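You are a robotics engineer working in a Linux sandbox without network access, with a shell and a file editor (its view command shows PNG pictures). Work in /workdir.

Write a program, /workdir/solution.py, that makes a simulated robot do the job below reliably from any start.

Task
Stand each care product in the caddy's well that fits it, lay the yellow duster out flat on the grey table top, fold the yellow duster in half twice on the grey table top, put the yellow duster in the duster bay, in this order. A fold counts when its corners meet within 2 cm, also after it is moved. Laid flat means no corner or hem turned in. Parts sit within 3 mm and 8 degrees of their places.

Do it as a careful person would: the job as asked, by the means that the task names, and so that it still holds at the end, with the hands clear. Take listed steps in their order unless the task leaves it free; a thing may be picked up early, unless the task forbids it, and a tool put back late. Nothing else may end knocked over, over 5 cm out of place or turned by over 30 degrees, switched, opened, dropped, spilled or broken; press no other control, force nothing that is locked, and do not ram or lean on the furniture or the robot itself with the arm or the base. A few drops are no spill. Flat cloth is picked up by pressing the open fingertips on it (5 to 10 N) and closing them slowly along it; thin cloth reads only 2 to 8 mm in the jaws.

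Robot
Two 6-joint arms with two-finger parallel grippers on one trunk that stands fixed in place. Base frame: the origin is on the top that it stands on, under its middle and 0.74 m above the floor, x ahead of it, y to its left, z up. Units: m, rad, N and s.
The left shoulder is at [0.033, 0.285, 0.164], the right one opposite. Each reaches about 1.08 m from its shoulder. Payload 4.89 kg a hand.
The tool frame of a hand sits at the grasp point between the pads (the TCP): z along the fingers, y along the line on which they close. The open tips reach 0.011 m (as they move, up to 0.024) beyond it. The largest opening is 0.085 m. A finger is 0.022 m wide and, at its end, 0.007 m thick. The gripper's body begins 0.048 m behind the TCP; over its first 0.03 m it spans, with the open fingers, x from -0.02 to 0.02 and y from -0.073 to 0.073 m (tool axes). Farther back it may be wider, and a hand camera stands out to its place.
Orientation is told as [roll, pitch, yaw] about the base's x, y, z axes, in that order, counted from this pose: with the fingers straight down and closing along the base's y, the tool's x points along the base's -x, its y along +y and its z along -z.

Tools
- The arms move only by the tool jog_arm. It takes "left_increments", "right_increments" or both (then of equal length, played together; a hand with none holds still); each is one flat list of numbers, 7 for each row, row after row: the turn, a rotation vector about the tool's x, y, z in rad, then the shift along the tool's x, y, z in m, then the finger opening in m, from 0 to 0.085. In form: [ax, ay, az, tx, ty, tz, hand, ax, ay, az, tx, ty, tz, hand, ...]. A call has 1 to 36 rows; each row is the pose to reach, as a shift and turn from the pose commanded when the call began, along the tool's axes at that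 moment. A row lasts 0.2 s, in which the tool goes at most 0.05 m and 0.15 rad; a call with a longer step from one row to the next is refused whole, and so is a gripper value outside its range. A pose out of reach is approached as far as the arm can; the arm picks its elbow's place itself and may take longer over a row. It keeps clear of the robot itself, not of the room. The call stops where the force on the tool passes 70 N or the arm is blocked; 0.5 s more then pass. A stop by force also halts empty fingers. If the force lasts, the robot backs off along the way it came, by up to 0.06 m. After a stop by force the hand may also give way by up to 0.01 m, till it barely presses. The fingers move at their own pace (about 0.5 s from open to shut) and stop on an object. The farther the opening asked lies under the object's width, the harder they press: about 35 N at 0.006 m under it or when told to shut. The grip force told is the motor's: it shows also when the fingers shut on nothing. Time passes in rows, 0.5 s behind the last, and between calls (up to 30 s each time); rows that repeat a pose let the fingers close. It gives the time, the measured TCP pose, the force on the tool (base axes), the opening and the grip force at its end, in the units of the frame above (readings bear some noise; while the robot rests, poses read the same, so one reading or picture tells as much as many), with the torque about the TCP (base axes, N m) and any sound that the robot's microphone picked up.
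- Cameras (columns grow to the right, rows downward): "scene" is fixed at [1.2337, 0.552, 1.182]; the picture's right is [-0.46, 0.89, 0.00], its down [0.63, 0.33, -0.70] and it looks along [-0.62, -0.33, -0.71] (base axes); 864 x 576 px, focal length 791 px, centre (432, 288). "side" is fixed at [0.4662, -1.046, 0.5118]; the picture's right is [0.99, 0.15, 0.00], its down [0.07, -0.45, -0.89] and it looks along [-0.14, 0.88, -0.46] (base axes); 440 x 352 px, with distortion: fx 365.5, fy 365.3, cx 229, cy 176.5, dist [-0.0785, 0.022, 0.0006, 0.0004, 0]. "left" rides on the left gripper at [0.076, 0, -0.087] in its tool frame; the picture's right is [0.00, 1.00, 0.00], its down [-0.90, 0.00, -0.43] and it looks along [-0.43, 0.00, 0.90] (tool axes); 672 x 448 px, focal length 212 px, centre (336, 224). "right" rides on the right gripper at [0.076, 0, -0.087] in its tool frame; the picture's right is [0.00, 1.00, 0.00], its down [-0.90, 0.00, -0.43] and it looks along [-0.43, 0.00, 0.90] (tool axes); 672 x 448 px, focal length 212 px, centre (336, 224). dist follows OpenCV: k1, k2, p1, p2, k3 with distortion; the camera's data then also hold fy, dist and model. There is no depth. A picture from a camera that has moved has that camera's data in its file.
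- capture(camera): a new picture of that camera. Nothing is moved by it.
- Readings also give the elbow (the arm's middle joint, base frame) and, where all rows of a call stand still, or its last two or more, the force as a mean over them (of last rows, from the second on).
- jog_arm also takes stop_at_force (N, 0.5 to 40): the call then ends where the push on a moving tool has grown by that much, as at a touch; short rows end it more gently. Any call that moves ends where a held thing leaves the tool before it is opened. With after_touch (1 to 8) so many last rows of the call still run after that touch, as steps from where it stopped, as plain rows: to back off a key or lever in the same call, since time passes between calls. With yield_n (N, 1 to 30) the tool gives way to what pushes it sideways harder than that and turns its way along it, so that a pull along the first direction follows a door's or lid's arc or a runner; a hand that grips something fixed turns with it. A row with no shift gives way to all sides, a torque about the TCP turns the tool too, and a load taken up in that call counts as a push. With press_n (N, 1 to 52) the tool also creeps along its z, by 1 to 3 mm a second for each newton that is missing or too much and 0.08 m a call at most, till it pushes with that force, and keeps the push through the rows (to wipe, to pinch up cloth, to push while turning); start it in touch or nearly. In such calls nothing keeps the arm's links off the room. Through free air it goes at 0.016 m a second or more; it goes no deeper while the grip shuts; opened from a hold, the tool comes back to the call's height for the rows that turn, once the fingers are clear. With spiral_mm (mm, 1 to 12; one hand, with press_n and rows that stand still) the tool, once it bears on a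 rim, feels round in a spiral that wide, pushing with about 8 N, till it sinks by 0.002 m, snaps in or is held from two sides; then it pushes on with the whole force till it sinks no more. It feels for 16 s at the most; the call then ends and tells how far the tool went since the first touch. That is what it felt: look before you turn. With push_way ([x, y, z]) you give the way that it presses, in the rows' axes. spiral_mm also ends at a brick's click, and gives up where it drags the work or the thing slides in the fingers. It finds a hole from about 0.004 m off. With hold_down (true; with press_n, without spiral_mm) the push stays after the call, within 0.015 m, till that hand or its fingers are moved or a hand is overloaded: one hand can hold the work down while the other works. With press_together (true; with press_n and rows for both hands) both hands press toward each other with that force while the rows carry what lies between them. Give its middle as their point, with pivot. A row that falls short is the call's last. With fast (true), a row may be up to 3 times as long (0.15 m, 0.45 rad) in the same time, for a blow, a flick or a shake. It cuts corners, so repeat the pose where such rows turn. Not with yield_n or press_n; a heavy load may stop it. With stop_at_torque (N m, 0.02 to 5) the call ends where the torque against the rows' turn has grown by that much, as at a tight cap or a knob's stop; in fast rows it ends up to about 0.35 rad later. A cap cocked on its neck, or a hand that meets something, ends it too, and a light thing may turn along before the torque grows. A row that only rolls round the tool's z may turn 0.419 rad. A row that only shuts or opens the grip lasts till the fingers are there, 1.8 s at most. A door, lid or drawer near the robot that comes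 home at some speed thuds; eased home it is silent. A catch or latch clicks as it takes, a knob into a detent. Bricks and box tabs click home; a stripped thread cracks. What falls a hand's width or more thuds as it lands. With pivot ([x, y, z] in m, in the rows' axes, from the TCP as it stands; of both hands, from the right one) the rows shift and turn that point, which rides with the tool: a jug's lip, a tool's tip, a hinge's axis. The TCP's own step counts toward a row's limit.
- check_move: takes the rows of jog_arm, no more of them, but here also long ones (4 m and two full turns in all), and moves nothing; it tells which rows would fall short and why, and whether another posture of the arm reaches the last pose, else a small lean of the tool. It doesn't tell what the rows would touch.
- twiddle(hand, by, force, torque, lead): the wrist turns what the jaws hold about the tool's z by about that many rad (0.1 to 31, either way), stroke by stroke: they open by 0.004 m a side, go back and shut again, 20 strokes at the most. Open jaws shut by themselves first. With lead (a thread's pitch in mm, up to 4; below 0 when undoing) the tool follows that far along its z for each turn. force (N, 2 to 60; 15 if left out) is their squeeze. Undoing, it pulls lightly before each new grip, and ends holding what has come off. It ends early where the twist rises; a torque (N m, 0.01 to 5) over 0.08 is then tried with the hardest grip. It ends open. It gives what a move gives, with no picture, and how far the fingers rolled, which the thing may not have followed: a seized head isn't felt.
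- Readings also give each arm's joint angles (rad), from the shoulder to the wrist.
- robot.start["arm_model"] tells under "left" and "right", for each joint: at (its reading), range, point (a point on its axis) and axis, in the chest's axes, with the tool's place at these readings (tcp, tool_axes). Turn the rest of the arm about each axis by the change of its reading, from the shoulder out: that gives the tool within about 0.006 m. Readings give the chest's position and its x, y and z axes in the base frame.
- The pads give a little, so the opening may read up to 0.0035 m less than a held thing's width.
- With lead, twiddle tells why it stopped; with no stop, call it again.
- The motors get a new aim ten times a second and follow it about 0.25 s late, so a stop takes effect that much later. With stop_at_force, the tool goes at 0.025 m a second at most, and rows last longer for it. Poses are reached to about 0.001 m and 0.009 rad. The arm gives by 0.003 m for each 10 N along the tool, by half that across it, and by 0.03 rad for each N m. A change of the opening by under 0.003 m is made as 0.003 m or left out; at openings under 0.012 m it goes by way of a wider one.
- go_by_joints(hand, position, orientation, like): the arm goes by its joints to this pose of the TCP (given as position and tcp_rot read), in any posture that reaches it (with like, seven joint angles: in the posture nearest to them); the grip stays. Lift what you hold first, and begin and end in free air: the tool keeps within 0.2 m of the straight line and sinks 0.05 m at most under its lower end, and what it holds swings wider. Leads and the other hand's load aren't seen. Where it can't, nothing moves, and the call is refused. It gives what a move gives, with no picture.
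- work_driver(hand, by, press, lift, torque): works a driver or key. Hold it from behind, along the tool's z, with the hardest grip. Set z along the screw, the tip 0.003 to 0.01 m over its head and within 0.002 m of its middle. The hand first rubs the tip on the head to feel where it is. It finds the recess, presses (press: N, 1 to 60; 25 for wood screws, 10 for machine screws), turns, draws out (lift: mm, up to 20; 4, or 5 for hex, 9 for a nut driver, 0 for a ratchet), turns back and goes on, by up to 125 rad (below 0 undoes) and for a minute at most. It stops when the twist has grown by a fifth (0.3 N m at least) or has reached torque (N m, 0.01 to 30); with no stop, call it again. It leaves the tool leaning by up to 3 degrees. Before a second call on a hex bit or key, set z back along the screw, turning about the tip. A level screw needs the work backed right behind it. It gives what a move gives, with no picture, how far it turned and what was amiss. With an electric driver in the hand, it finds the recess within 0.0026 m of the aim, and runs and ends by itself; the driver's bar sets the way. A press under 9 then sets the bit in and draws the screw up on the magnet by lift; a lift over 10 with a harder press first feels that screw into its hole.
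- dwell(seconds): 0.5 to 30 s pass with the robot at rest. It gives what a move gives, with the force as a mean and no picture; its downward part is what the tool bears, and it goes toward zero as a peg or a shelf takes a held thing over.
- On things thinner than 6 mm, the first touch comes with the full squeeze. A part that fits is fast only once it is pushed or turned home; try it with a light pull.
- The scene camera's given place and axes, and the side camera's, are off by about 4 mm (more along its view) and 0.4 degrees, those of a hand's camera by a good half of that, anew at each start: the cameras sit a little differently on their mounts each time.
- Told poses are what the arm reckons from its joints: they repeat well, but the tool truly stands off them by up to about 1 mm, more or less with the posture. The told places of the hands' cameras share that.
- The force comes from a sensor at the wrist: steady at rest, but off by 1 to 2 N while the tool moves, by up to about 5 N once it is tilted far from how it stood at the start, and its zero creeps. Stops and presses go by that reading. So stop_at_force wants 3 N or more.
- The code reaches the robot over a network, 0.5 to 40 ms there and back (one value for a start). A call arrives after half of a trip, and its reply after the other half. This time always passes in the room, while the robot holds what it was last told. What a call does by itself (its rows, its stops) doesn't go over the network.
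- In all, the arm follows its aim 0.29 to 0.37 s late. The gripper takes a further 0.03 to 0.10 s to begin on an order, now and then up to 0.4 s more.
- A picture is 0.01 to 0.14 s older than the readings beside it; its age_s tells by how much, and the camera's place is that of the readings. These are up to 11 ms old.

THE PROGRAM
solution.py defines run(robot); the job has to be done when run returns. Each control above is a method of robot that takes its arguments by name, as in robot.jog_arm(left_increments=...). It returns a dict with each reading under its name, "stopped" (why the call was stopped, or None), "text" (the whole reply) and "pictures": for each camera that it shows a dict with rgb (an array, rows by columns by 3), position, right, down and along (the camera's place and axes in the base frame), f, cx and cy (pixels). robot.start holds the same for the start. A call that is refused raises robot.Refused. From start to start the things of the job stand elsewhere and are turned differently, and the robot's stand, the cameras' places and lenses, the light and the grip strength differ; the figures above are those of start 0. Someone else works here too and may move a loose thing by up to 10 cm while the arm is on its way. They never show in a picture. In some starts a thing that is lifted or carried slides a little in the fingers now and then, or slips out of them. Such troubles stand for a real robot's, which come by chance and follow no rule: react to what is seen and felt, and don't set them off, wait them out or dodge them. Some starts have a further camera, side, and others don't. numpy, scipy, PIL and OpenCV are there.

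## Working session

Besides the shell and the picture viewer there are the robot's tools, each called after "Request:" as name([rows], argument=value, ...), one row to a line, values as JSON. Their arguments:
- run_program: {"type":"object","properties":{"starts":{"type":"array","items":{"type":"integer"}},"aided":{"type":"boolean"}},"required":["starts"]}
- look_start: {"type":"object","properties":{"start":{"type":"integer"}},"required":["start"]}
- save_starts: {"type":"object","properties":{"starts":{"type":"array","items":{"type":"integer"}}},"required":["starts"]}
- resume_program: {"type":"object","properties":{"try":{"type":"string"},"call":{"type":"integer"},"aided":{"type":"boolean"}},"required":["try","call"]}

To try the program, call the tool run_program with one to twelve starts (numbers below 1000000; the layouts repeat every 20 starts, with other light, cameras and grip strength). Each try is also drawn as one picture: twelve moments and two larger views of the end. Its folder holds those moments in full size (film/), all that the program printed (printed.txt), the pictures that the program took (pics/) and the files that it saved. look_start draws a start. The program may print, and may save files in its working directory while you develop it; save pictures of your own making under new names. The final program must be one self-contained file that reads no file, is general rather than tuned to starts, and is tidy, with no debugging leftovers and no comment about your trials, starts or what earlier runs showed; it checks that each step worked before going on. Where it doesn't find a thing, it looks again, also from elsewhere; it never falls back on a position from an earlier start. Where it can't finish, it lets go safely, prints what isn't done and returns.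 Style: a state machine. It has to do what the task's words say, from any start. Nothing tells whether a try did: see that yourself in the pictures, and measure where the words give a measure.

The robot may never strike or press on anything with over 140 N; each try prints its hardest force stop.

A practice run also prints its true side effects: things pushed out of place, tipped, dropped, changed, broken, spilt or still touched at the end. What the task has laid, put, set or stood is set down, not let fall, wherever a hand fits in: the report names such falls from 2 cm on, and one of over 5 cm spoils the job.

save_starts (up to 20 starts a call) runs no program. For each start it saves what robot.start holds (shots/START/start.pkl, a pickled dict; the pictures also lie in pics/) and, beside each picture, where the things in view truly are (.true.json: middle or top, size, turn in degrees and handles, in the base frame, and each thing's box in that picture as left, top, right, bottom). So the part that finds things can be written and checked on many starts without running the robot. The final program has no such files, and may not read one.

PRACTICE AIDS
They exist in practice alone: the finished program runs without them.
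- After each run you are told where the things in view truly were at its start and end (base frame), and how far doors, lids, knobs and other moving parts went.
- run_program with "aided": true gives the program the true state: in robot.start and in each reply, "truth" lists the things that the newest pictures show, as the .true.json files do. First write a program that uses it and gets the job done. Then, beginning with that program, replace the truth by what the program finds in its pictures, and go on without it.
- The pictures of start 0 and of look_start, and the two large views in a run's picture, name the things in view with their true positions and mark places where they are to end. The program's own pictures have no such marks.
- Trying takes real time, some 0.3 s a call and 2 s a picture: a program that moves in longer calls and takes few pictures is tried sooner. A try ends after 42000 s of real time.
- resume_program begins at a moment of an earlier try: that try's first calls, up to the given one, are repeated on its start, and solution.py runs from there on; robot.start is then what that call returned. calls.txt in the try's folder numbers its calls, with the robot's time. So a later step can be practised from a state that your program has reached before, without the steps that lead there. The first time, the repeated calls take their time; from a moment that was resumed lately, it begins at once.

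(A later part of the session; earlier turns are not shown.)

View /workdir/v/g.png

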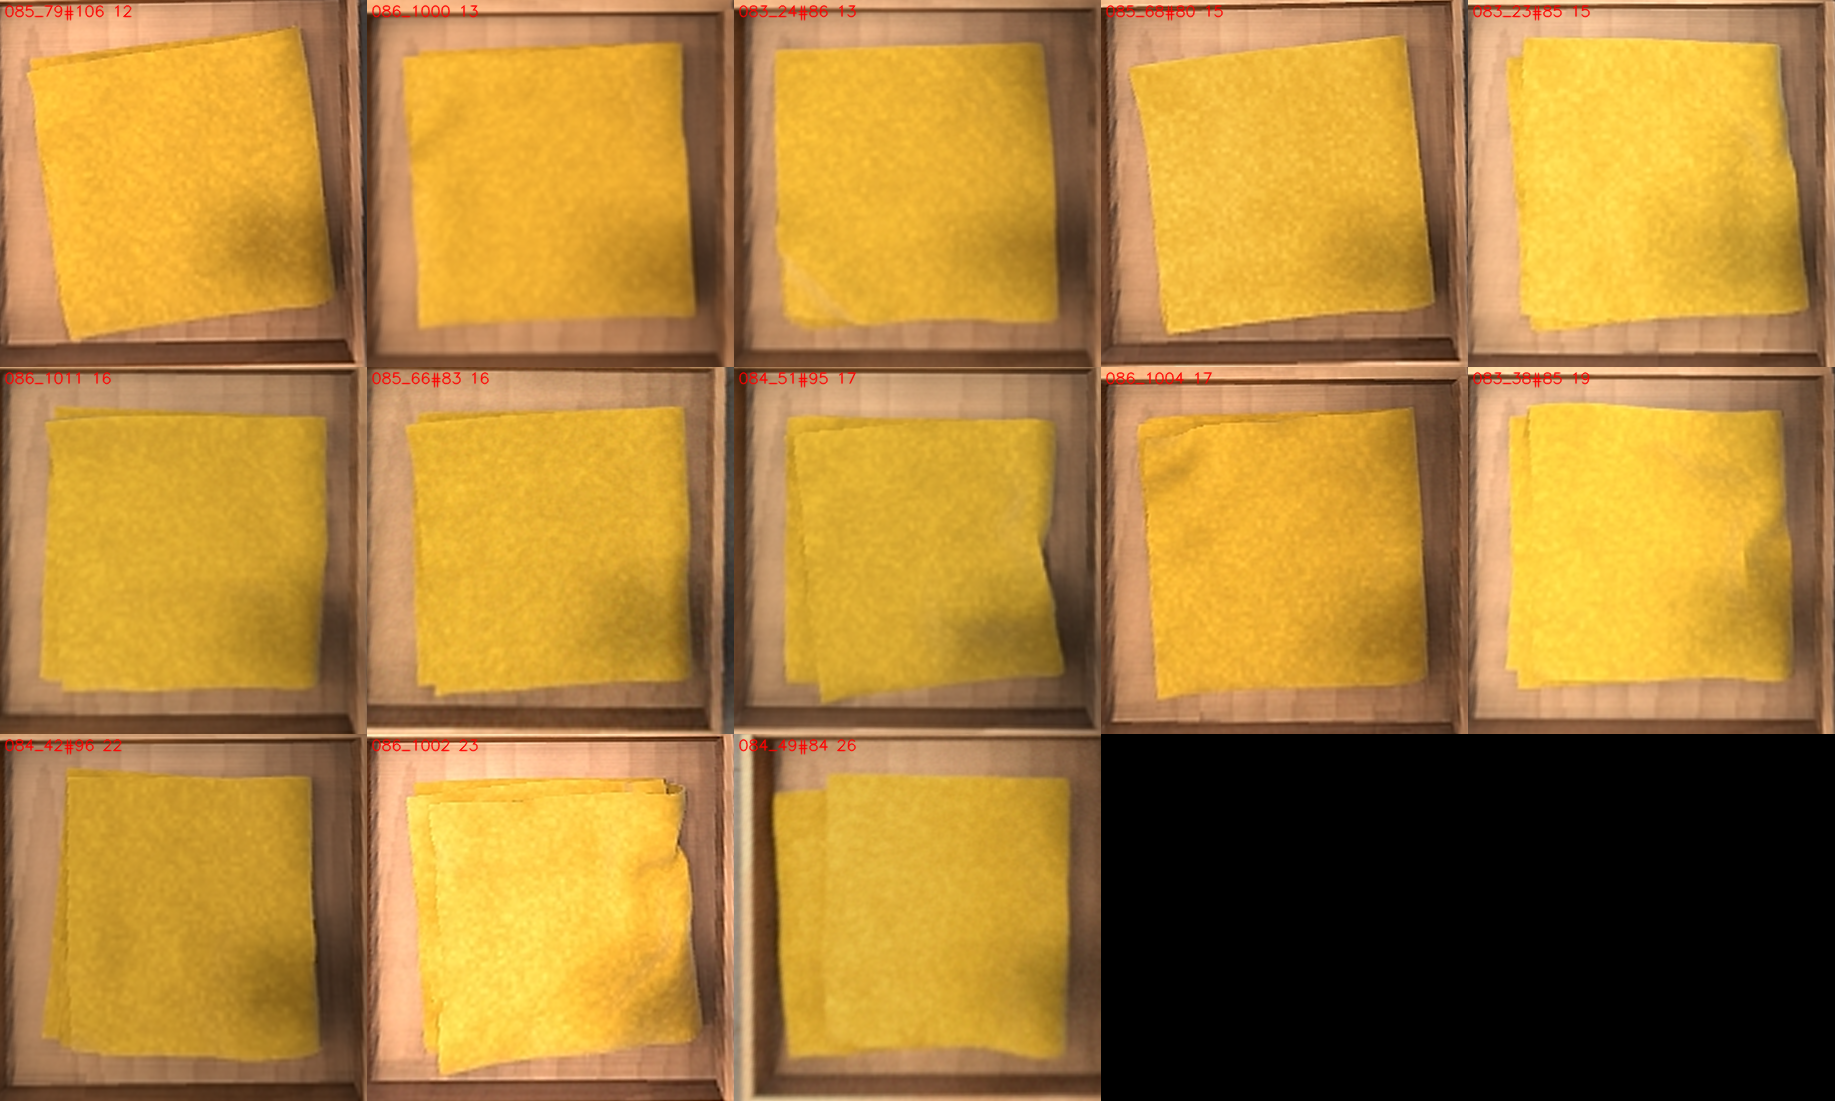

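```bash
cd /workdir && cmp solution.py old/solution_086.py && wc -l solution.py src/* && cat src/80_duster.py
```

```text
  2639 solution.py
    68 src/00_head.py
   162 src/10_arms.py
   233 src/20_things.py
   198 src/30_motion.py
   102 src/40_pictures.py
   129 src/42_fit.py
   133 src/43_products.py
   184 src/44_outline.py
   143 src/50_plan.py
   312 src/55_pinch.py
   159 src/60_scene.py
   313 src/70_stock.py
   422 src/80_duster.py
    81 src/90_job.py
  5278 total
# ---------------------------------------------------------------- the steps for the duster

CLOTH_IN_JAWS = (0.0011, 0.02)
WIDE_SWEEP, STROKE_FORCE, TOP_LAYER_FORCE = 0.06, 6.0, 5.0
VIEW_DISTANCES = (0.48, 0.40, 0.32)


def corner_likeness(corner):
    shorter, longer = sorted(corner.lengths)
    return min(shorter, 0.06) + 0.2 * min(longer, 0.12) - 0.15 * abs(corner.angle - math.pi / 2)


def hem_flaws(outline, a, b, heading):
    """How little the line from one corner to another looks like a whole hem with the cloth on its left.

    Corners that trailed behind when the cloth was laid towards `heading` are the likeliest true ones.
    """
    span, aside = norm(b.place - a.place), (outline.points - a.place) @ across(unit(b.place - a.place))
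    if not 0.18 < span < 0.40 or aside.max() < -aside.min():
        return np.inf
    ahead = outline.points @ heading
    less, more = sorted((ahead.max() - corner.place @ heading) / max(np.ptp(ahead), 0.01) for corner in (a, b))
    return (max(span - SIDE - 0.01, 0) / 0.005 + max(SIDE - span, 0) / 0.1 - aside.min() / 0.07
            + 0.85 * sum(abs(corner.angle - math.pi / 2) for corner in (a, b)) - 2 * more - 0.65 * less)


class DusterSteps:
    """The states that lay the duster flat, fold it and stow it."""

    def __init__(self, hands, scene):
        self.hands, self.scene, self.map = hands, scene, TableMap()
        self.outline = self.expected = self.plan = None
        self.heading, self.crease = np.zeros(2), np.zeros(2)
        self.folds, self.stowed = None, False
        self.moves, self.lengths = [], np.zeros(2)

    @property
    def space(self):
        """The workspace; after a miss, the fingers pass closer to the table's edge."""
        misses = min(self.moves.count(State.RECOVER_DUSTER), 2)
        return Workspace(self.scene.table, self.scene.caddy, EDGE_GAP - 0.0015 * misses)

    @property
    def pinch(self):
        """The first pinch of the plan in hand."""
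        return next(iter(self.plan.values()))[0]

    def find(self):
        """Look down on the duster until all of it is in view."""
        scene = self.scene
        places = [self.space.middle if self.expected is None else self.expected]
        places += [np.array(point) for point in ((0.36, -0.2), (0.36, 0.15), (0.40, 0.42), (0.36, -0.45))]
        distance, best = VIEW_DISTANCES[self.folds or 0], None
        for _ in range(6):
            place = places.pop(0)
            picture = scene.look_at(at_height(np.maximum(place, (0.3, -0.45)), 0.0), distance)
            outline, distance = self.map.outline(picture, scene.caddy), VIEW_DISTANCES[0]
            if outline and outline.cut < 0.01 and norm(outline.middle - place) < 0.1:
                return outline
            if outline and best is None:
                places.insert(0, outline.middle)
            elif outline or not places:
                return outline or best
            best = outline or best
        return best

    def inspect(self):
        """See how the duster lies, and choose what to do with it next."""
        self.hands.choose_parking(self.scene.things())
        outline = self.outline = self.find()
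        if outline is None and self.moves[-3:] == [State.RECOVER_DUSTER] * 3:
            return State.FINISH
        if outline is None:
            raise Trouble("the duster was not found")
        self.expected = outline.middle
        if self.folds is None:
            if not self.lies_flat(outline):
                return self.next_to_unfold(outline)
            self.begin_stage(0)
        elif len(self.moves) > 4 or not self.folded_well(outline):
            print("The duster does not lie true, so it is opened again.")
            self.begin_stage(None)
            return State.HANG
        self.stowed = self.folds == 2 and self.in_bay(outline.points)
        if self.stowed:
            return State.FINISH
        if self.folds == 2 and self.in_bay(outline.middle):
            return State.NUDGE
        if not self.stands_out():
            return State.SLIDE
        return State.STOW if self.folds == 2 else State.FOLD

    def begin_stage(self, folds):
        """Go on with the duster crumpled (None), flat (0) or folded so many times."""
        self.folds, self.moves, self.lengths = folds, [], np.zeros(2)

    def lies_flat(self, outline):
        return (self.moves[-1:] == [State.SMOOTH] and outline.sides.min() > SIDE - 0.001 and outline.dent < 0.01
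                and outline.area > 1.015 * SIDE ** 2 and self.scene.caddy.footprint(outline.points).min() > 0.005)

    def folded_well(self, outline):
        """Whether the outline is that of the whole, a half or a quarter whose corners meet."""
        halves = np.array([[2, 2, 2, 2], [1, 1, 2, 2], [1, 1, 1, 1]][self.folds])
        off = np.sort(outline.sides) - SIDE / 2 * halves
        drawn_in = self.folds == 2 and self.in_bay(outline.middle) and State.NUDGE not in self.moves
        if drawn_in and outline.stepped(self.scene.recent[-1], -self.crease):
            return False
        return -0.025 < off.min() and (off < 0.012 + 0.006 * halves).all() and outline.dent < 0.016

    def sides_to_take(self):
        """The sides by which the duster may be taken next, as their ends and the direction into the cloth."""
        ways = [self.crease] if self.folds == 2 else across(np.outer((1, -1), self.crease))
        sides = [self.tips_towards(way)[:2] for way in ([AHEAD] if self.lengths.any() or not self.folds else ways)]
        return [(ends, across(unit(ends[1] - ends[0]))) for ends in sides]

    def tips_towards(self, way):
        """The corners from the side that faces this way on; an end that droops is told as if it lay flat."""
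        tips = self.outline.tips_towards(way)
        along = tips[:2] - tips[:1:-1]
        tips[:2] += unit(along) * np.maximum(self.lengths - norm(along), 0)[:, None]
        return tips

    def measure_ends(self, way):
        """The corners from the side that faces this way on; keeps the cloth's lengths behind that side."""
        tips = self.tips_towards(way)
        self.lengths = norm(tips[:2] - tips[:1:-1])
        return tips

    def stands_out(self):
        """Whether a side to be taken lies far enough over the table's edge for a finger to get under it."""
        wanted = self.scene.table[1, 0] + OVERHANG
        return any(np.abs(ends[:, 0] - wanted).max() < 0.014 and abs(ends[:, 0].mean() - wanted) < 0.008
                   for ends, _ in self.sides_to_take())

    def in_bay(self, points):
        local = (points - self.space.bay) @ self.scene.caddy.axes[:2, :2]
        return bool((np.abs(local) < np.add(BAY_HALF, 0.001)).all())

    def next_to_unfold(self, outline):
        """Hang the duster by a corner, open it by both ends, then spread and smooth it until that leads no further."""
        share = outline.area / SIDE ** 2
        since = list(itertools.takewhile(lambda state: state is not State.HANG, reversed(self.moves)))
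        if self.moves and not since and np.ptp(outline.points @ self.heading) > 0.3:
            return State.OPEN_OUT
        if share > 0.86 and self.heading.any() and State.SPREAD in since[:2]:
            return State.SMOOTH
        patience = 0 if share < 0.3 else 2 if share < 0.6 else 4 if share < 0.85 else 6
        flaws = min((flaws for flaws, _, _ in self.hems()), default=np.inf)
        fit = flaws < (2.0 if self.heading.any() and since else 0.5)
        return State.SPREAD if fit and since.count(State.SPREAD) < patience else State.HANG

    def hems(self):
        """The pairs of corners that may be the ends of a hem, as (flaws, first, second), the likeliest first."""
        pairs = [(hem_flaws(self.outline, a, b, self.heading), a, b)
                 for a, b in itertools.permutations(self.outline.corners, 2)]
        return sorted((pair for pair in pairs if np.isfinite(pair[0])), key=lambda pair: pair[0])

    def hang(self):
        """Lift the duster by one corner and lay it out lengthwise, which brings out the opposite corner."""
        corners = sorted(self.outline.corners, key=lambda corner: -corner_likeness(corner))
        doubled = self.moves[-1:] == [State.SPREAD]
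        pinches = [Pinch.of_tip(corner) if doubled and corner_likeness(corner) > 0.03
                   else Pinch.of_hem(corner.place, corner.inward, WIDE_SWEEP) for corner in corners]
        pinches += [Pinch.of_hem(point, self.outline.inward(point), WIDE_SWEEP) for point in self.outline.points[::60]]
        if self.outline.area < 0.3 * SIDE ** 2:
            pinches = [replace(pinch, force=TOP_LAYER_FORCE) for pinch in pinches]
        tries = self.moves.count(State.HANG)
        skipped = int(tries > 2 and tries % 2 == 1)
        return self.unfold(State.HANG, [(cost + 3 * rank, ways) for rank, pinch in enumerate(pinches[skipped:])
                                        for cost, ways in self.space.hangs(pinch)])

    def open_out(self):
        """Lift the drawn-out duster by both its ends and lay it out sideways, which brings out a third corner."""
        outline = self.outline
        first = outline.points[np.argmax(outline.points @ self.heading)]
        second = outline.points[np.argmax(norm(outline.points - first))]
        axis, options = unit(second - first), []
        for twists in itertools.product((0.0, -0.45, 0.45), (0.0, -0.45, 0.45)):
            pinches = [Pinch.of_hem(point, turned(unit(outline.inward(point) + way * axis), twist), WIDE_SWEEP)
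                       for point, way, twist in zip((first, second), (1, -1), twists)]
            ways = self.space.spreads(pinches, (across(axis), -across(axis)), math.sqrt(2) * SIDE, slack=True)
            options += [(cost + 4 * np.abs(twists).sum(), led) for cost, led in ways]
        return self.unfold(State.OPEN_OUT, options)

    def corner_pinch(self, corner, along, body):
        """Pinch square to the hem beside a corner, or straight into the corner if there is no cloth for that."""
        line = corner.place + INSET * along + np.arange(-0.01, 0.04, 0.001)[:, None] * body
        pinch = Pinch.of_hem(line[np.argmax(self.outline.distance(line) < 0)], body)
        if corner.angle < 1.2 or self.outline.distance(np.linspace(line[-1], pinch.place, 3)).max() > -0.008:
            return Pinch.of_hem(corner.place, self.outline.inward(corner.place))
        return pinch

    def spread(self):
        """Lift the duster by both ends of a hem and lay it out."""
        options, rumpled = [], self.outline.area < 0.9 * SIDE ** 2
        for flaws, a, b in self.hems()[:4]:
            along = unit(b.place - a.place)
            body = across(along)
            pinches = [self.corner_pinch(a, along, body), self.corner_pinch(b, -along, body)]
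            slack = rumpled or norm(b.place - a.place) < SIDE - 0.01
            ways = self.space.spreads(pinches, [body], SIDE + 0.06 * rumpled, slack)
            options += [(cost + 3 * flaws, led) for cost, led in ways]
        return self.unfold(State.SPREAD, options)

    def unfold(self, move, options):
        self.moves.append(move)
        self.take(options, LIFTED)
        self.lay(LIFTED, self.draw_taut())
        self.heading = unit(self.pinch.way[-1, :2] - self.pinch.way[-2, :2])
        self.expected = self.release_hem() - 0.11 * self.heading
        return State.INSPECT

    def smooth(self):
        """Press on both ends of a hem and draw it outward: first the hem that was held, then the opposite one."""
        outline, wanted = self.outline, self.heading * (-1 if self.moves[-1] is State.SMOOTH else 1)
        self.moves.append(State.SMOOTH)
        ends, body = outline.side_towards(wanted)
        inner = ends + 0.01 * np.outer((1, -1), unit(ends[1] - ends[0]))
        lines = inner[:, None] + np.arange(-0.02, 0.1, 0.001)[:, None] * body
        points = np.array([line[np.argmax(outline.distance(line) < -0.003)] + 0.001 * body for line in lines])
        lacking = SIDE + 0.007 - np.ptp(outline.frame @ body) + ((points - ends) @ body).max()
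        apart = np.clip(outline.distance(ends) * 1.5, 0.008, 0.03)
        self.approach(list(self.space.smoothings(points, -body, np.clip(1.5 * lacking + 0.02, 0.03, 0.07), apart)))
        self.hands.go({hand: moved(poses[1], 0.003 * UP) for hand, (_, poses) in self.plan.items()})
        shares = np.clip(np.arange(-2, 7) / 6, 0, 1)[:, None]
        self.press({hand: self.hands.aim[hand] + shares * (poses[3] - poses[2])
                    for hand, (_, poses) in self.plan.items()})
        self.expected = self.withdraw() + SIDE / 2 * body
        return State.INSPECT

    def slide(self):
        """Press on the duster and slide it until the side to be taken next stands out over the table's edge."""
        self.push([self.space.slides(*side, self.folds) for side in self.sides_to_take()], 0.0)
        if not self.folds and not self.lengths.any():
            self.scene.measure_front()
        turn = self.pinch.way[-1, 3]
        self.measure_ends(turned(AHEAD, -turn))
        self.crease = turned(self.crease, turn)
        self.moves.append(State.SLIDE)
        self.expected = self.withdraw() - (0.12, 0.0, 0.04)[self.folds] * AHEAD
        return State.INSPECT

    def nudge(self):
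        """Slide the duster off the bay's wall to the middle of the bay."""
        self.moves.append(State.NUDGE)
        self.push([self.space.nudge(self.outline.middle)], BAY_FLOOR)
        self.withdraw()
        self.expected = self.space.bay
        return State.INSPECT

    def push(self, options, floor):
        """Press open fingertips on the duster for the best of these options, and take it along their way."""
        hands, height = self.hands, floor + 0.004 + 0.002 * self.folds + tip_length(SLIDE_SPAN) - TIP
        self.approach(options)
        hands.go({hand: moved(poses[1], height * UP) for hand, (_, poses) in self.plan.items()}, 0.02)
        paths = {hand: hands.aim[hand] + poses[[2, 2, 2, *range(2, len(poses))]] - poses[2]
                 for hand, (_, poses) in self.plan.items()}
        self.press(hands.rows_through(paths, 0.01))

    def fold(self):
        """Take the side that stands out over the table's edge and lay it on the opposite side."""
        tips = self.measure_ends(AHEAD)
        self.take(list(self.space.fold_overs(tips[:2], tips[:1:-1], self.lengths, self.folds)), ARCHED)
        self.lay(ARCHED, self.aim_fold(tips))
        self.crease = self.pinch.outward
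        self.expected = self.release_end() + 0.1 * self.crease
        self.begin_stage(self.folds + 1)
        return State.INSPECT

    def aim_fold(self, tips):
        """Look where the far corners lie now; gives each hand's shift that lays the held corners on them."""
        corners = tips[:1:-1].copy()
        for side, hand in enumerate(self.plan):
            outline = self.map.outline(self.scene.see(hand), self.scene.caddy, learn=False)
            corners[side] = outline.tip(tips, 3 - side) if outline else corners[side]
        holds, planned = np.swapaxes([(pinch.place, pinch.way[-1, :2]) for pinch, _ in self.plan.values()], 0, 1)
        shifts = landings(holds, corners, self.lengths) - planned
        line = unit(planned[1] - planned[0])
        weights = 0.5 + 0.5 * self.folds * (line @ self.crease) * np.array([1, -1])
        shifts += np.outer(weights @ shifts @ line - shifts @ line, line)
        return dict(zip(self.plan, np.clip(shifts, (-0.012, -0.02), (0.035, 0.02))))

    def stow(self):
        """Draw the duster into the bay by the middle of its second fold."""
        (ends, inward), = self.sides_to_take()
        self.take(list(self.space.stows(ends.mean(0), inward)), LIFTED)
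        self.lengths = np.zeros(2)
        self.lay(LIFTED, {})
        self.crease = self.scene.caddy.axes[:2, 1]
        self.expected = self.release_fold() - 0.03 * self.crease
        return State.INSPECT

    def approach(self, options):
        """Bring the hands over the duster for the best of these options, and see that it still lies there."""
        hands, things = self.hands, self.scene.things()
        plan = best_plan(hands, options, things)
        if not plan:
            raise Trouble("the duster cannot be reached")
        hands.arrange({hand: poses[0] for hand, (_, poses) in plan.items()}, things,
                      {hand: pinch.opening for hand, (pinch, _) in plan.items()})
        hand, (pinch, _) = next(iter(plan.items()))
        if self.changed(self.scene.see(hand), pinch.place) > (0.4 if State.RECOVER_DUSTER in self.moves[-2:] else 0.2):
            raise Trouble("the duster has been moved")
        self.plan = plan

    def take(self, options, lifted):
        """Pinch up the duster for the best of these options, and lift it along the first part of the way."""
        self.approach(options)
        self.sweep()
        self.check_hold("the duster was not pinched")
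        self.hands.go({hand: poses[3:lifted] for hand, (_, poses) in self.plan.items()}, 0.04)
        self.check_hold("the duster has slipped")

    def draw_taut(self):
        """Part the hands as far as planned or until the cloth is taut; gives each hand's shift from the plan."""
        hands, plan = self.hands, self.plan
        if len(plan) == 2:
            now, then = (plan["left"][1][index, :3] - plan["right"][1][index, :3] for index in (LIFTED - 1, LIFTED))
            half = np.array([1, -1])[:, None] * (then - now) / 2
            goals = {hand: moved(hands.aim[hand], shift) for hand, shift in zip(HANDS, half)}
            if norm(then - now) > 0.002 and hands.move(goals, 0.003, stop_at_force=4):
                return {hand: (hands.aim[hand] - goals[hand])[:3] - 0.003 * unit(shift)
                        for hand, shift in zip(HANDS, half)}
        return {}

    def lay(self, lifted, shifts):
        """Take the duster along the rest of the way, with each hand shifted as told."""
        self.hands.go({hand: moved(poses[lifted:], shifts.get(hand, (0, 0)))
                       for hand, (_, poses) in self.plan.items()}, 0.028)
        self.check_hold("the duster has slipped")

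    def check_hold(self, complaint):
        if not all(map(self.holds, self.plan)):
            raise Trouble(complaint)

    def changed(self, picture, place):
        """The share of the table around a place where the cloth no longer lies as its outline says."""
        points = place + spread_out(*2 * [np.arange(-0.09, 0.091, 0.01)])[:, :2]
        yellow, seen = self.map.yellow(picture, self.scene.caddy, points)
        outside = self.outline.distance(points)
        on_table = points[:, 0] < self.scene.table[1, 0] - 0.005
        clear = seen & on_table & (np.abs(outside) > 0.008 + 0.006 * (self.folds or 0))
        return (yellow != (outside < 0))[clear].sum() / max(clear.sum(), 1)

    def holds(self, hand):
        return CLOTH_IN_JAWS[0] < self.hands.width(hand) < CLOTH_IN_JAWS[1]

    def press(self, rows, openings=None, force=None):
        """Play rows with the fingertips pressing down, if both hands can push that way, else along the fingers."""
        ways = np.array([-UP @ tool_axes(poses[0]) for poses in rows.values()])
        options = {"push_way": ways[0].tolist()} if ways[0, 2] < 0.999 and np.ptp(ways, axis=0).max() < 0.05 else {}
        stopped = self.hands.play(rows, openings, press_n=force or self.pinch.force, **options)
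        if stopped:
            raise Trouble(stopped)

    def sweep(self):
        """Close the fingers slowly: on the table with their tips pressing down, beyond its edge freely."""
        rows, openings = {}, {}
        for hand, (pinch, poses) in self.plan.items():
            rows[hand], openings[hand] = pinch.sweep(poses)
        self.hands.go({hand: rows[hand][0] for hand in rows}, 0.03)
        for hand in rows:
            self.hands.follow(hand, 0.003)
        if not isinstance(self.pinch, EdgeGrip):
            self.press(rows, openings)
        elif stopped := self.hands.play(rows, openings):
            raise Trouble(stopped)

    def release_hem(self):
        """Tuck the held hem's flap forward, and stroke the gathered cloth out flat as the fingers open."""
        hands, outward = self.hands, {hand: pinch.outward for hand, (pinch, _) in self.plan.items()}
        hands.go({hand: moved(hands.aim[hand], (*-0.016 * outward[hand], -0.013)) for hand in outward}, 0.01)
        shares, common = np.array([0, 0, 0.25, 0.5, 0.75, 1]), np.mean(list(outward.values()), 0)
        self.press({hand: [moved(hands.aim[hand], share * (0.016 * way + 0.006 * common)) for share in shares]
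                    for hand, way in outward.items()}, force=STROKE_FORCE)
        rows, openings = {}, {}
        for hand, way in outward.items():
            openings[hand] = np.clip(np.arange(-1, 11) / 8, 0, 1) * (self.plan[hand][0].opening + 0.002)
            rows[hand] = [moved(hands.aim[hand], (*opening / 2 * way, tip_length(opening) - TIP))
                          for opening in openings[hand]]
        self.press(rows, openings, STROKE_FORCE)
        return self.withdraw()

    def release_fold(self):
        hands = self.hands
        openings = (0.01, 0.015, 0.02, 0.02)
        hands.play({hand: [hands.aim[hand]] * len(openings) for hand in self.plan}, dict.fromkeys(self.plan, openings))
        return self.withdraw()

    def release_end(self):
        """Open, and move on so that the rear fingers tip the cloth's end over."""
        hands, shifts = self.hands, np.outer((0, 0, 0, 0.01, 0.02, 0.03), -self.crease)
        hands.play({hand: [moved(hands.aim[hand], shift) for shift in shifts] for hand in self.plan},
                   dict.fromkeys(self.plan, LET_GO))
        return self.withdraw()

    def withdraw(self):
        """Draw the open hands back along their fingers; gives the point between them."""
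        hands, aims = self.hands, {hand: self.hands.aim[hand] for hand in self.plan}
        self.plan = None
        goals = {hand: backed(aim, 0.08) for hand, aim in aims.items()}
        if hands.move(goals, 0.03):
            hands.go(goals, 0.03)
        return np.mean(list(aims.values()), 0)[:2]

    def recover(self):
        """After trouble: take cloth that still hangs in a hand to the end of its way, let go and rise."""
        hands = self.hands
        if self.plan:
            for hand, (_, poses) in self.plan.items():
                if self.holds(hand) and hands.aim[hand][2] > TIP + 0.02:
                    passed = 3 + np.argmin(norm(poses[3:-1, :3] - hands.aim[hand][:3]))
                    hands.move({hand: poses[passed + 1:] for hand, (_, poses) in self.plan.items()}, 0.03)
                    break
            hands.grip({hand: pinch.opening for hand, (pinch, _) in self.plan.items()})
            self.heading = np.zeros(2)
        self.plan = None
        self.moves.append(State.RECOVER_DUSTER)
        hands.rise(0.14)
        return State.INSPECT
```

```bash
cd /workdir && cat src/90_job.py && cat exp/baystats2.py && cat exp/res086.py
```

```text
# ---------------------------------------------------------------- the job


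class State(Enum):
    SURVEY = auto()
    SEARCH = auto()
    CHOOSE = auto()
    RAKE_OUT = auto()
    PICK = auto()
    CARRY = auto()
    INSERT = auto()
    SET_DOWN = auto()
    CHECK_WELLS = auto()
    RECOVER_PRODUCT = auto()
    INSPECT = auto()
    HANG = auto()
    OPEN_OUT = auto()
    SPREAD = auto()
    SMOOTH = auto()
    SLIDE = auto()
    FOLD = auto()
    STOW = auto()
    NUDGE = auto()
    RECOVER_DUSTER = auto()
    FINISH = auto()


class Job:
    """Runs the states; each one checks its own step and names the next."""

    VISITS = {State.SURVEY: 3, State.INSPECT: 80, State.RECOVER_PRODUCT: 25, State.RECOVER_DUSTER: 20}

    def __init__(self, robot):
        self.hands = Hands(robot)
        self.scene = Scene(self.hands)
        products = self.products = ProductSteps(self.hands, self.scene)
        duster = self.duster = DusterSteps(self.hands, self.scene)
        self.product_steps = {
            State.SURVEY: products.survey, State.SEARCH: products.search, State.CHOOSE: products.choose,
            State.RAKE_OUT: products.rake_out, State.PICK: products.pick, State.CARRY: products.carry,
            State.INSERT: products.insert, State.SET_DOWN: products.set_down, State.CHECK_WELLS: products.check_wells,
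            State.RECOVER_PRODUCT: products.recover}
        self.duster_steps = {
            State.INSPECT: duster.inspect, State.HANG: duster.hang, State.OPEN_OUT: duster.open_out,
            State.SPREAD: duster.spread, State.SMOOTH: duster.smooth, State.SLIDE: duster.slide,
            State.FOLD: duster.fold, State.STOW: duster.stow, State.NUDGE: duster.nudge,
            State.RECOVER_DUSTER: duster.recover}

    def step(self, state):
        try:
            return {**self.product_steps, **self.duster_steps}[state]()
        except Trouble as trouble:
            print(f"{state.name.lower()}: {trouble}")
            return State.RECOVER_PRODUCT if state in self.product_steps else State.RECOVER_DUSTER

    def run(self):
        state, visits = State.SURVEY, Counter()
        while state is not State.FINISH and visits[state] < self.VISITS.get(state, 80):
            visits[state] += 1
            state = self.step(state)
        self.finish()

    def finish(self):
        """Leave the hands empty and clear, and say what is not done."""
        hands, scene = self.hands, self.scene
        try:
            if self.products.grip:
                self.products.release_crooked(self.products.transfer.hand)
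                hands.load = dict.fromkeys(HANDS)
            self.duster.recover()
            hands.arrange({}, scene.things())
        except Trouble as trouble:
            print(f"finish: {trouble}")
        undone = [f"the {kind.name} is not in its well" for kind in KINDS if kind not in scene.seated]
        if not self.duster.stowed:
            undone.append("the duster is not " + ("in its bay" if self.duster.folds == 2 else "folded and in its bay"))
        print("Not done: " + "; ".join(undone) if undone else "Done.")


def run(robot):
    Job(robot).run()
import sys; sys.path.insert(0,'/workdir'); import pickle,tools
from solution import *
D=sorted(pickle.load(open('/workdir/exp/bay.pkl','rb')),key=lambda d:d[1]); ims=[];lab=[]
for n,g,cad,c,a,m in D:
    cad=Caddy(*cad); p=Picture(c,a,m); o=TableMap().outline(p,cad)
    pts=o.middle+spread_out(*2*[np.arange(-.11,.11,.001)])[:,:2]
    Lg=np.log(sampled(p.colour,p.project(at_height(pts,.01)))[:,:2].mean(-1)+.02).reshape(220,220)
    ins=cv2.erode(cv2.fillPoly(np.zeros((220,220),'u1'),[np.int32((o.points-o.middle+.11)*1000)],1),np.ones((15,15),'u1'))>0
    R=np.abs(ndimage.gaussian_filter(Lg,2.5)-ndimage.gaussian_filter(Lg,6)); w=ndimage.gaussian_filter(ins*1.,6)
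    R=np.abs(ndimage.gaussian_filter(Lg*ins,2.5)/np.maximum(ndimage.gaussian_filter(ins*1.,2.5),1e-3)-ndimage.gaussian_filter(Lg*ins,6)/np.maximum(w,1e-3))[ins]
    print('%-12s gap %4.1f ptp %4.1f max %5.1f min %5.1f dent %4.1f step %-5s rough %.3f %.3f'%(n,g*1e3,np.ptp(o.sides)*1e3,o.sides.max()*1e3,o.sides.min()*1e3,o.dent*1e3,o.stepped(p,-cad.axes[:2,1]),np.percentile(R,99),R.max()))
    if .012<g<.026: x,y=o.middle; ims.append(tools.rect(c,x-.11,x+.11,y-.11,y+.11,.01,.0006)); lab.append('%s %.0f'%(n,g*1e3))
tools.grid(ims,5,'v/g.png',lab)
import numpy as np
C={1000:[[0.361,0.308,0.007],[0.366,0.301,0.012],[0.364,0.296,0.01],[0.36,0.305,0.009]],
1001:[[0.369,0.21,0.007],[0.368,0.205,0.011],[0.37,0.2,0.01],[0.367,0.204,0.009]],
1002:[[0.373,0.25,0.011],[0.378,0.266,0.018],[0.365,0.254,0.012],[0.385,0.266,0.013]],
1003:[[0.516,0.249,0.009],[0.515,0.247,0.011],[0.519,0.248,0.012],[0.518,0.249,0.007]],
1004:[[0.36,0.351,0.007],[0.372,0.354,0.019],[0.365,0.347,0.013],[0.362,0.35,0.008]],
1005:[[0.518,0.205,0.011],[0.52,0.211,0.015],[0.525,0.209,0.01],[0.523,0.209,0.011]],
1006:[[0.512,0.141,0.007],[0.511,0.14,0.014],[0.509,0.141,0.015],[0.511,0.141,0.016]],
1007:[[0.532,0.261,0.01],[0.531,0.263,0.008],[0.532,0.266,0.007],[0.528,0.266,0.012]],
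1008:[[0.374,0.253,0.018],[0.375,0.251,0.015],[0.369,0.254,0.016],[0.37,0.255,0.013]],
1009:[[0.531,0.357,0.007],[0.531,0.356,0.009],[0.526,0.351,0.009],[0.527,0.356,0.011]],
1010:[[0.53,0.361,0.014],[0.528,0.358,0.008],[0.529,0.357,0.01],[0.527,0.356,0.011]],
1011:[[0.471,0.203,0.007],[0.473,0.202,0.009],[0.47,0.2,0.01],[0.478,0.214,0.011]]}
for k,c in C.items():
    c=np.array(c); print(k,round(np.linalg.norm(c[:,None]-c,axis=-1).max()*1000,1))
```

```bash
cd /workdir && python exp/baystats2.py; grep -l "does not lie true" runs/08*/printed.txt runs/07*/printed.txt; for f in runs/086_*/printed.txt; do echo "== $f"; cat $f; tail -1 $(dirname $f)/calls.txt | cut -c1-80; done
```

```text
086_1003     gap  5.4 ptp  4.4 max 164.0 min 159.6 dent  6.1 step False rough 0.026 0.044
085_77#78    gap  6.2 ptp  4.9 max 169.0 min 164.1 dent  3.9 step False rough 0.030 0.062
086_1007     gap  6.7 ptp  9.3 max 171.8 min 162.5 dent  6.5 step False rough 0.037 0.061
086_1008     gap  6.8 ptp  8.6 max 170.7 min 162.0 dent  3.9 step False rough 0.033 0.050
086_1010     gap  7.0 ptp  2.0 max 164.0 min 161.9 dent  4.6 step False rough 0.041 0.059
085_61#86    gap  7.3 ptp  1.9 max 166.4 min 164.5 dent  6.4 step False rough 0.023 0.050
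085_69#81    gap  7.5 ptp  7.5 max 170.4 min 162.9 dent  5.4 step False rough 0.035 0.054
085_75#93    gap  7.7 ptp  7.8 max 170.3 min 162.5 dent  5.1 step False rough 0.030 0.052
086_1009     gap  8.1 ptp  4.2 max 166.4 min 162.3 dent  5.0 step False rough 0.035 0.071
086_1005     gap  8.1 ptp 10.7 max 169.1 min 158.3 dent  5.4 step False rough 0.030 0.056
086_1006     gap  9.1 ptp  3.3 max 164.8 min 161.5 dent  5.3 step False rough 0.025 0.051
085_74#79    gap  9.7 ptp  8.2 max 170.0 min 161.8 dent  6.8 step False rough 0.031 0.058
085_65#90    gap 10.3 ptp  5.2 max 169.3 min 164.1 dent  4.7 step False rough 0.027 0.055
086_1001     gap 10.5 ptp  3.0 max 165.0 min 162.0 dent  4.3 step False rough 0.025 0.046
083_33#82    gap 11.0 ptp  6.5 max 170.9 min 164.4 dent  6.9 step False rough 0.027 0.048
083_27#83    gap 11.5 ptp  2.7 max 168.4 min 165.8 dent  5.3 step False rough 0.024 0.052
085_79#106   gap 12.2 ptp  2.6 max 168.0 min 165.4 dent  5.0 step False rough 0.034 0.083
086_1000     gap 12.7 ptp  2.5 max 166.5 min 164.0 dent  4.9 step False rough 0.024 0.044
083_24#86    gap 13.2 ptp  4.6 max 169.4 min 164.8 dent  6.7 step False rough 0.027 0.051
085_68#80    gap 14.6 ptp  2.4 max 167.4 min 164.9 dent  5.3 step False rough 0.026 0.049
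083_23#85    gap 14.6 ptp 15.5 max 172.7 min 157.1 dent 11.8 step False rough 0.030 0.060
086_1011     gap 16.2 ptp  8.4 max 171.2 min 162.8 dent  9.1 step False rough 0.026 0.052
085_66#83    gap 16.4 ptp  7.4 max 170.9 min 163.4 dent  7.1 step False rough 0.029 0.065
084_51#95    gap 16.7 ptp 18.8 max 172.9 min 154.0 dent 12.5 step True  rough 0.026 0.041
086_1004     gap 17.2 ptp  3.9 max 167.2 min 163.3 dent  6.4 step False rough 0.034 0.053
083_38#85    gap 18.8 ptp 13.8 max 171.4 min 157.7 dent 10.2 step False rough 0.038 0.063
084_42#96    gap 22.4 ptp 25.7 max 169.9 min 144.2 dent  9.2 step False rough 0.030 0.067
086_1002     gap 23.3 ptp 18.7 max 175.4 min 156.7 dent  7.3 step False rough 0.031 0.067
084_49#84    gap 25.8 ptp 16.6 max 182.9 min 166.3 dent  8.8 step True  rough 0.030 0.050
084_46#127   gap 27.0 ptp 14.3 max 172.4 min 158.1 dent  4.7 step True  rough 0.026 0.053
084_40#122   gap 27.0 ptp 14.6 max 173.5 min 158.8 dent  7.3 step True  rough 0.025 0.066
084_48#78    gap 27.7 ptp 11.9 max 172.2 min 160.3 dent  8.3 step True  rough 0.027 0.049
084_52#117   gap 27.8 ptp  4.9 max 168.7 min 163.8 dent  5.6 step True  rough 0.035 0.059
084_41#79    gap 28.2 ptp  7.4 max 173.7 min 166.2 dent  5.1 step True  rough 0.044 0.074
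084_41#115   gap 30.4 ptp 13.3 max 177.6 min 164.3 dent  4.9 step True  rough 0.025 0.052
083_36#92    gap 32.8 ptp 20.9 max 182.4 min 161.5 dent  5.3 step False rough 0.123 0.348
084_50#126   gap 34.3 ptp  8.5 max 175.9 min 167.4 dent  7.1 step True  rough 0.034 0.051
084_46#77    gap 42.0 ptp 47.5 max 187.5 min 139.9 dent 13.8 step False rough 0.111 0.145
084_40#86    gap 84.3 ptp 38.7 max 205.8 min 167.0 dent 35.8 step True  rough 0.103 0.214
runs/083_start22/printed.txt
runs/083_start28/printed.txt
runs/083_start29/printed.txt
runs/083_start30/printed.txt
runs/083_start31/printed.txt
runs/083_start36/printed.txt
runs/084_start40/printed.txt
runs/084_start41/printed.txt
runs/084_start46/printed.txt
runs/084_start49/printed.txt
runs/084_start50/printed.txt
runs/084_start52/printed.txt
runs/085_start62/printed.txt
runs/085_start75/printed.txt
runs/085_start79/printed.txt
== runs/086_start1000/printed.txt
Done.
260 505.9 s jog_arm
== runs/086_start1001/printed.txt
Done.
247 483.6 s jog_arm
== runs/086_start1002/printed.txt
carry: stopped in row 2 (right hand): the held thing left the tool; the commanded pose is now the measured one
pick: the beeswax tin is not between the fingers
Done.
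637 1407.7 s jog_arm
== runs/086_start1003/printed.txt
Done.
256 506.1 s jog_arm
== runs/086_start1004/printed.txt
spread: stopped in row 4 (left hand): the held thing left the tool; the commanded pose is now the measured one
spread: the duster has slipped
Done.
417 876.4 s jog_arm
== runs/086_start1005/printed.txt
Done.
270 522.2 s jog_arm
== runs/086_start1006/printed.txt
Done.
293 574.5 s jog_arm
== runs/086_start1007/printed.txt
carry: stopped in row 2 (right hand): the held thing left the tool; the commanded pose is now the measured one
carry: stopped in row 2 (left hand): the held thing left the tool; the commanded pose is now the measured one
carry: stopped in row 4 (left hand): the held thing left the tool; the commanded pose is now the measured one
Done.
329 636.6 s jog_arm
== runs/086_start1008/printed.txt
fold: stopped in row 20 (left hand): the held thing left the tool; the commanded pose is now the measured one
Done.
301 612.6 s jog_arm
== runs/086_start1009/printed.txt
carry: stopped in row 2 (right hand): the held thing left the tool; the commanded pose is now the measured one
Done.
281 547.6 s jog_arm
== runs/086_start1010/printed.txt
Done.
231 449.0 s jog_arm
== runs/086_start1011/printed.txt
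Done.
252 503.9 s jog_arm
```

```bash
cd /workdir && cat src/44_outline.py
```

```text
# ---------------------------------------------------------------- seeing the duster

SIDE = 0.32
MAP_CORNER, MAP_CELL, MAP_SHAPE = np.array([0.0, -0.66]), 0.0015, (440, 880)
MAP = MAP_CORNER + MAP_CELL * np.stack(np.indices(MAP_SHAPE), -1)


def disc(radius):
    size = 2 * round(radius / MAP_CELL) + 1
    return cv2.getStructuringElement(cv2.MORPH_ELLIPSE, (size, size))


@dataclass
class Corner:
    """A corner of an outline with its two edges, as directions and straight lengths."""
    place: np.ndarray
    edges: np.ndarray
    lengths: np.ndarray

    @property
    def angle(self):
        return math.acos(np.clip(self.edges[0] @ self.edges[1], -1, 1))

    @property
    def inward(self):
        return unit(self.edges.sum(0))


class Outline:
    """The duster's outline on the table, counterclockwise in even steps."""
    STEP = 0.002

    def __init__(self, mask, unseen):
        contour = max(cv2.findContours(np.uint8(mask), cv2.RETR_EXTERNAL, cv2.CHAIN_APPROX_NONE)[0], key=len)
        cells = contour[:, 0, ::-1]
        line = ndimage.gaussian_filter1d(MAP_CORNER + MAP_CELL * cells, 1.0, axis=0, mode="wrap")
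        line = np.vstack([line, line[:1]])
        way = np.concatenate([[0], np.cumsum(norm(np.diff(line, axis=0)))])
        steps = np.arange(0, way[-1], self.STEP)
        self.points = np.stack([np.interp(steps, way, line[:, k]) for k in range(2)], -1)
        if dot(across(self.points), np.roll(self.points, -1, 0)).sum() < 0:
            self.points = self.points[::-1]
        self.area = mask.sum() * MAP_CELL ** 2
        self.middle = MAP[mask].mean(0)
        self.cut = cv2.dilate(np.uint8(unseen), disc(0.004))[tuple(cells.T)].mean()
        self.corners = self.find_corners()

    def run(self, index, first, last):
        """The points from first to last (m) along the outline, counted from one of them."""
        steps = np.arange(round(abs(first) / self.STEP), round(abs(last) / self.STEP) + 1)
        return self.points[(index + int(np.sign(last)) * steps) % len(self.points)]

    def edge(self, index, way):
        """The straight edge that leaves a point: a point on it, its direction and its length."""
        near = self.run(index, 0.008, way * 0.04)
        heading = unit(near[-4:].mean(0) - near[:4].mean(0))
        points = self.run(index, 0.0, way * 1.6 * SIDE)
        chords = unit(points[5:] - points[0])
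        bulge = np.tril(np.abs(across(chords) @ (points[5:] - points[0]).T)).max(1)
        bent = np.flatnonzero(bulge > 0.004 + 0.035 * norm(points[5:] - points[0]))
        end = points[5:][bent[0] - 1 if len(bent) else -1]
        return near.mean(0), heading, norm(end - points[0])

    def find_corners(self):
        reach = round(0.016 / self.STEP)
        ahead, behind = (np.roll(self.points, k, 0) - self.points for k in (-reach, reach))
        bend = wrap(bearing(ahead) - bearing(-behind))
        peaks = (bend == ndimage.maximum_filter1d(bend, 2 * reach + 1, mode="wrap")) & (bend > 0.5)
        corners = []
        for index in np.flatnonzero(peaks):
            (a, u, m), (b, v, n) = self.edge(index, 1), self.edge(index, -1)
            place = self.points[index]
            if abs(across(u) @ v) > 0.5:
                crossing = a + u * (across(b - a) @ v) / (across(u) @ v)
                place = crossing if norm(crossing - place) < 0.006 else place
            corners.append(Corner(place, np.array([u, v]), np.array([m, n])))
        return corners

    def distance(self, points):
        """How far points lie outside the outline."""
        contour = np.float32(self.points)
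        return np.array([-cv2.pointPolygonTest(contour, (float(x), float(y)), True) for x, y in points])

    def inward(self, point):
        """The direction from a point of the outline into the cloth."""
        around = direction(np.arange(36) * math.pi / 18)
        return unit(around[self.distance(point + 0.04 * around) < 0].sum(0) + 0.01 * (self.middle - point))

    @cached_property
    def frame(self):
        """The corners, counterclockwise, between the four straight lines that follow the outline best."""
        corners = cv2.boxPoints(cv2.minAreaRect(np.float32(self.points))).astype(float)
        if across(corners[1] - corners[0]) @ (corners[2] - corners[1]) < 0:
            corners = corners[::-1]
        normals, offsets = [], []
        for a, b in zip(corners, np.roll(corners, -1, 0)):
            along, inside = np.array([unit(b - a), across(unit(b - a))]) @ (self.points - (a + b) / 2).T
            near = (np.abs(along) < 0.4 * norm(b - a)) & (inside < 0.04)
            slope, offset = np.polyfit(along[near], inside[near], 1) if near.sum() > 20 else (0.0, 0.0)
            normals.append(across(unit(b - a)) - np.clip(slope, -0.3, 0.3) * unit(b - a))
            offsets.append(normals[-1] @ (a + b) / 2 + offset)
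        return np.array([np.linalg.solve([normals[i - 1], normals[i]], [offsets[i - 1], offsets[i]]) for i in range(4)])

    @property
    def sides(self):
        return norm(np.roll(self.frame, -1, 0) - self.frame)

    def frame_towards(self, way):
        """The frame's corners, beginning with the side that faces this way."""
        inwards = across(unit(np.roll(self.frame, -1, 0) - self.frame))
        return np.roll(self.frame, -np.argmin(inwards @ way), 0)

    def side_towards(self, way):
        """Both ends of the frame's side that faces this way, and the direction from it into the cloth."""
        ends = self.frame_towards(way)[:2]
        return ends, across(unit(ends[1] - ends[0]))

    def tip(self, frame, index):
        """The cloth's corner near that of a frame, placed by the edges close to it."""
        tip = frame[index]
        edges = unit(frame[[index - 1, (index + 1) % 4]] - tip)
        for reach in (0.06, 0.03):
            local = ((self.points - tip) @ np.linalg.inv(edges)).T
            offsets = [aside[(np.abs(along / reach - 0.6) < 0.4) & (np.abs(aside) < 0.025)]
                       for aside, along in (local, local[::-1])]
            if min(map(len, offsets)) > 5:
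                tip = tip + [np.median(offset) for offset in offsets] @ edges
        return tip

    def tips_towards(self, way):
        """The cloth's corners, beginning with the side that faces this way."""
        return np.array([self.tip(self.frame_towards(way), index) for index in range(4)])

    @property
    def dent(self):
        """How far the cloth falls short of its frame, as it does at a turned-in corner."""
        return self.distance(np.linspace(self.frame, np.roll(self.frame, -1, 0), 20).reshape(-1, 2)).max()

    def stepped(self, picture, way):
        """Whether the edge of an upper layer shows as a straight line too far inside the side that faces this way."""
        start, end = self.tips_towards(way)[:2]
        shares, depths = np.linspace(0.1, 0.9, 33), np.arange(50) * 0.001
        points = start + shares[:, None, None] * (end - start) + depths[:, None] * across(unit(end - start))
        light = np.log(sampled(picture.colour, picture.project(at_height(points, 0.01)))[..., :2].mean(-1) + 0.02)
        rise = np.clip(ndimage.gaussian_filter(light, (1.5, 1.2), order=(0, 1)), -0.012, 0.012)
        rise[self.distance(points.reshape(-1, 2)).reshape(rise.shape) > -0.006] = 0
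        lines = [np.round(a + shares * (b - a)).astype(int) for a, b in np.ndindex(46, 46)
                 if max(a, b) >= 22 and abs(a - b) <= 30]
        return rise[np.arange(len(shares)), lines].mean(1).max() > 0.0055


class TableMap:
    """Finds the duster from above, and remembers the yellow paint marks that it must ignore."""

    def __init__(self):
        self.marks = np.zeros(MAP_SHAPE, bool)

    @staticmethod
    def yellow(picture, caddy, points):
        """Which of these points look like the duster, and which are in view."""
        over_caddy = caddy.footprint(points) < 0.015
        pixels = picture.project(at_height(points, np.where(over_caddy, BAY_FLOOR + 0.004, 0.002)))
        colour = sampled(picture.colour, pixels)
        seen = picture.sees(pixels) & (norm(points - caddy.to_base((-0.02, 0, 0))[:2]) > 0.07)
        glaring = sampled(np.asarray(picture.shot["rgb"], np.uint8), pixels)[..., 0] > 250
        least = np.where(over_caddy, 0.38, np.where(glaring, 0.15, 0.29))
        shaded_oak = over_caddy & (colour[..., 1] < 0.71 * colour[..., 0])
        return seen & (yellowness(colour) > least) & (colour[..., 0] > 0.3) & ~shaded_oak, seen

    def outline(self, picture, caddy, learn=True):
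        yellow, seen = self.yellow(picture, caddy, MAP)
        yellow = cv2.morphologyEx(np.uint8(yellow), cv2.MORPH_OPEN, disc(0.0015)) > 0
        labels, count = ndimage.label(yellow & ~self.marks)
        sizes = np.bincount(labels.ravel())[1:]
        if not count or sizes.max() * MAP_CELL ** 2 < 0.008:
            return None
        cloth = ndimage.binary_fill_holes(labels == 1 + sizes.argmax())
        apart = seen & (cv2.dilate(np.uint8(cloth), disc(0.02)) == 0) & (caddy.footprint(MAP) > 0.015)
        if learn:
            self.marks[apart] = cv2.dilate(np.uint8(yellow & apart), disc(0.003))[apart] > 0
        cloth |= yellow & self.marks & (cv2.morphologyEx(np.uint8(cloth), cv2.MORPH_CLOSE, disc(0.12)) > 0)
        return Outline(cloth, ~seen)
```

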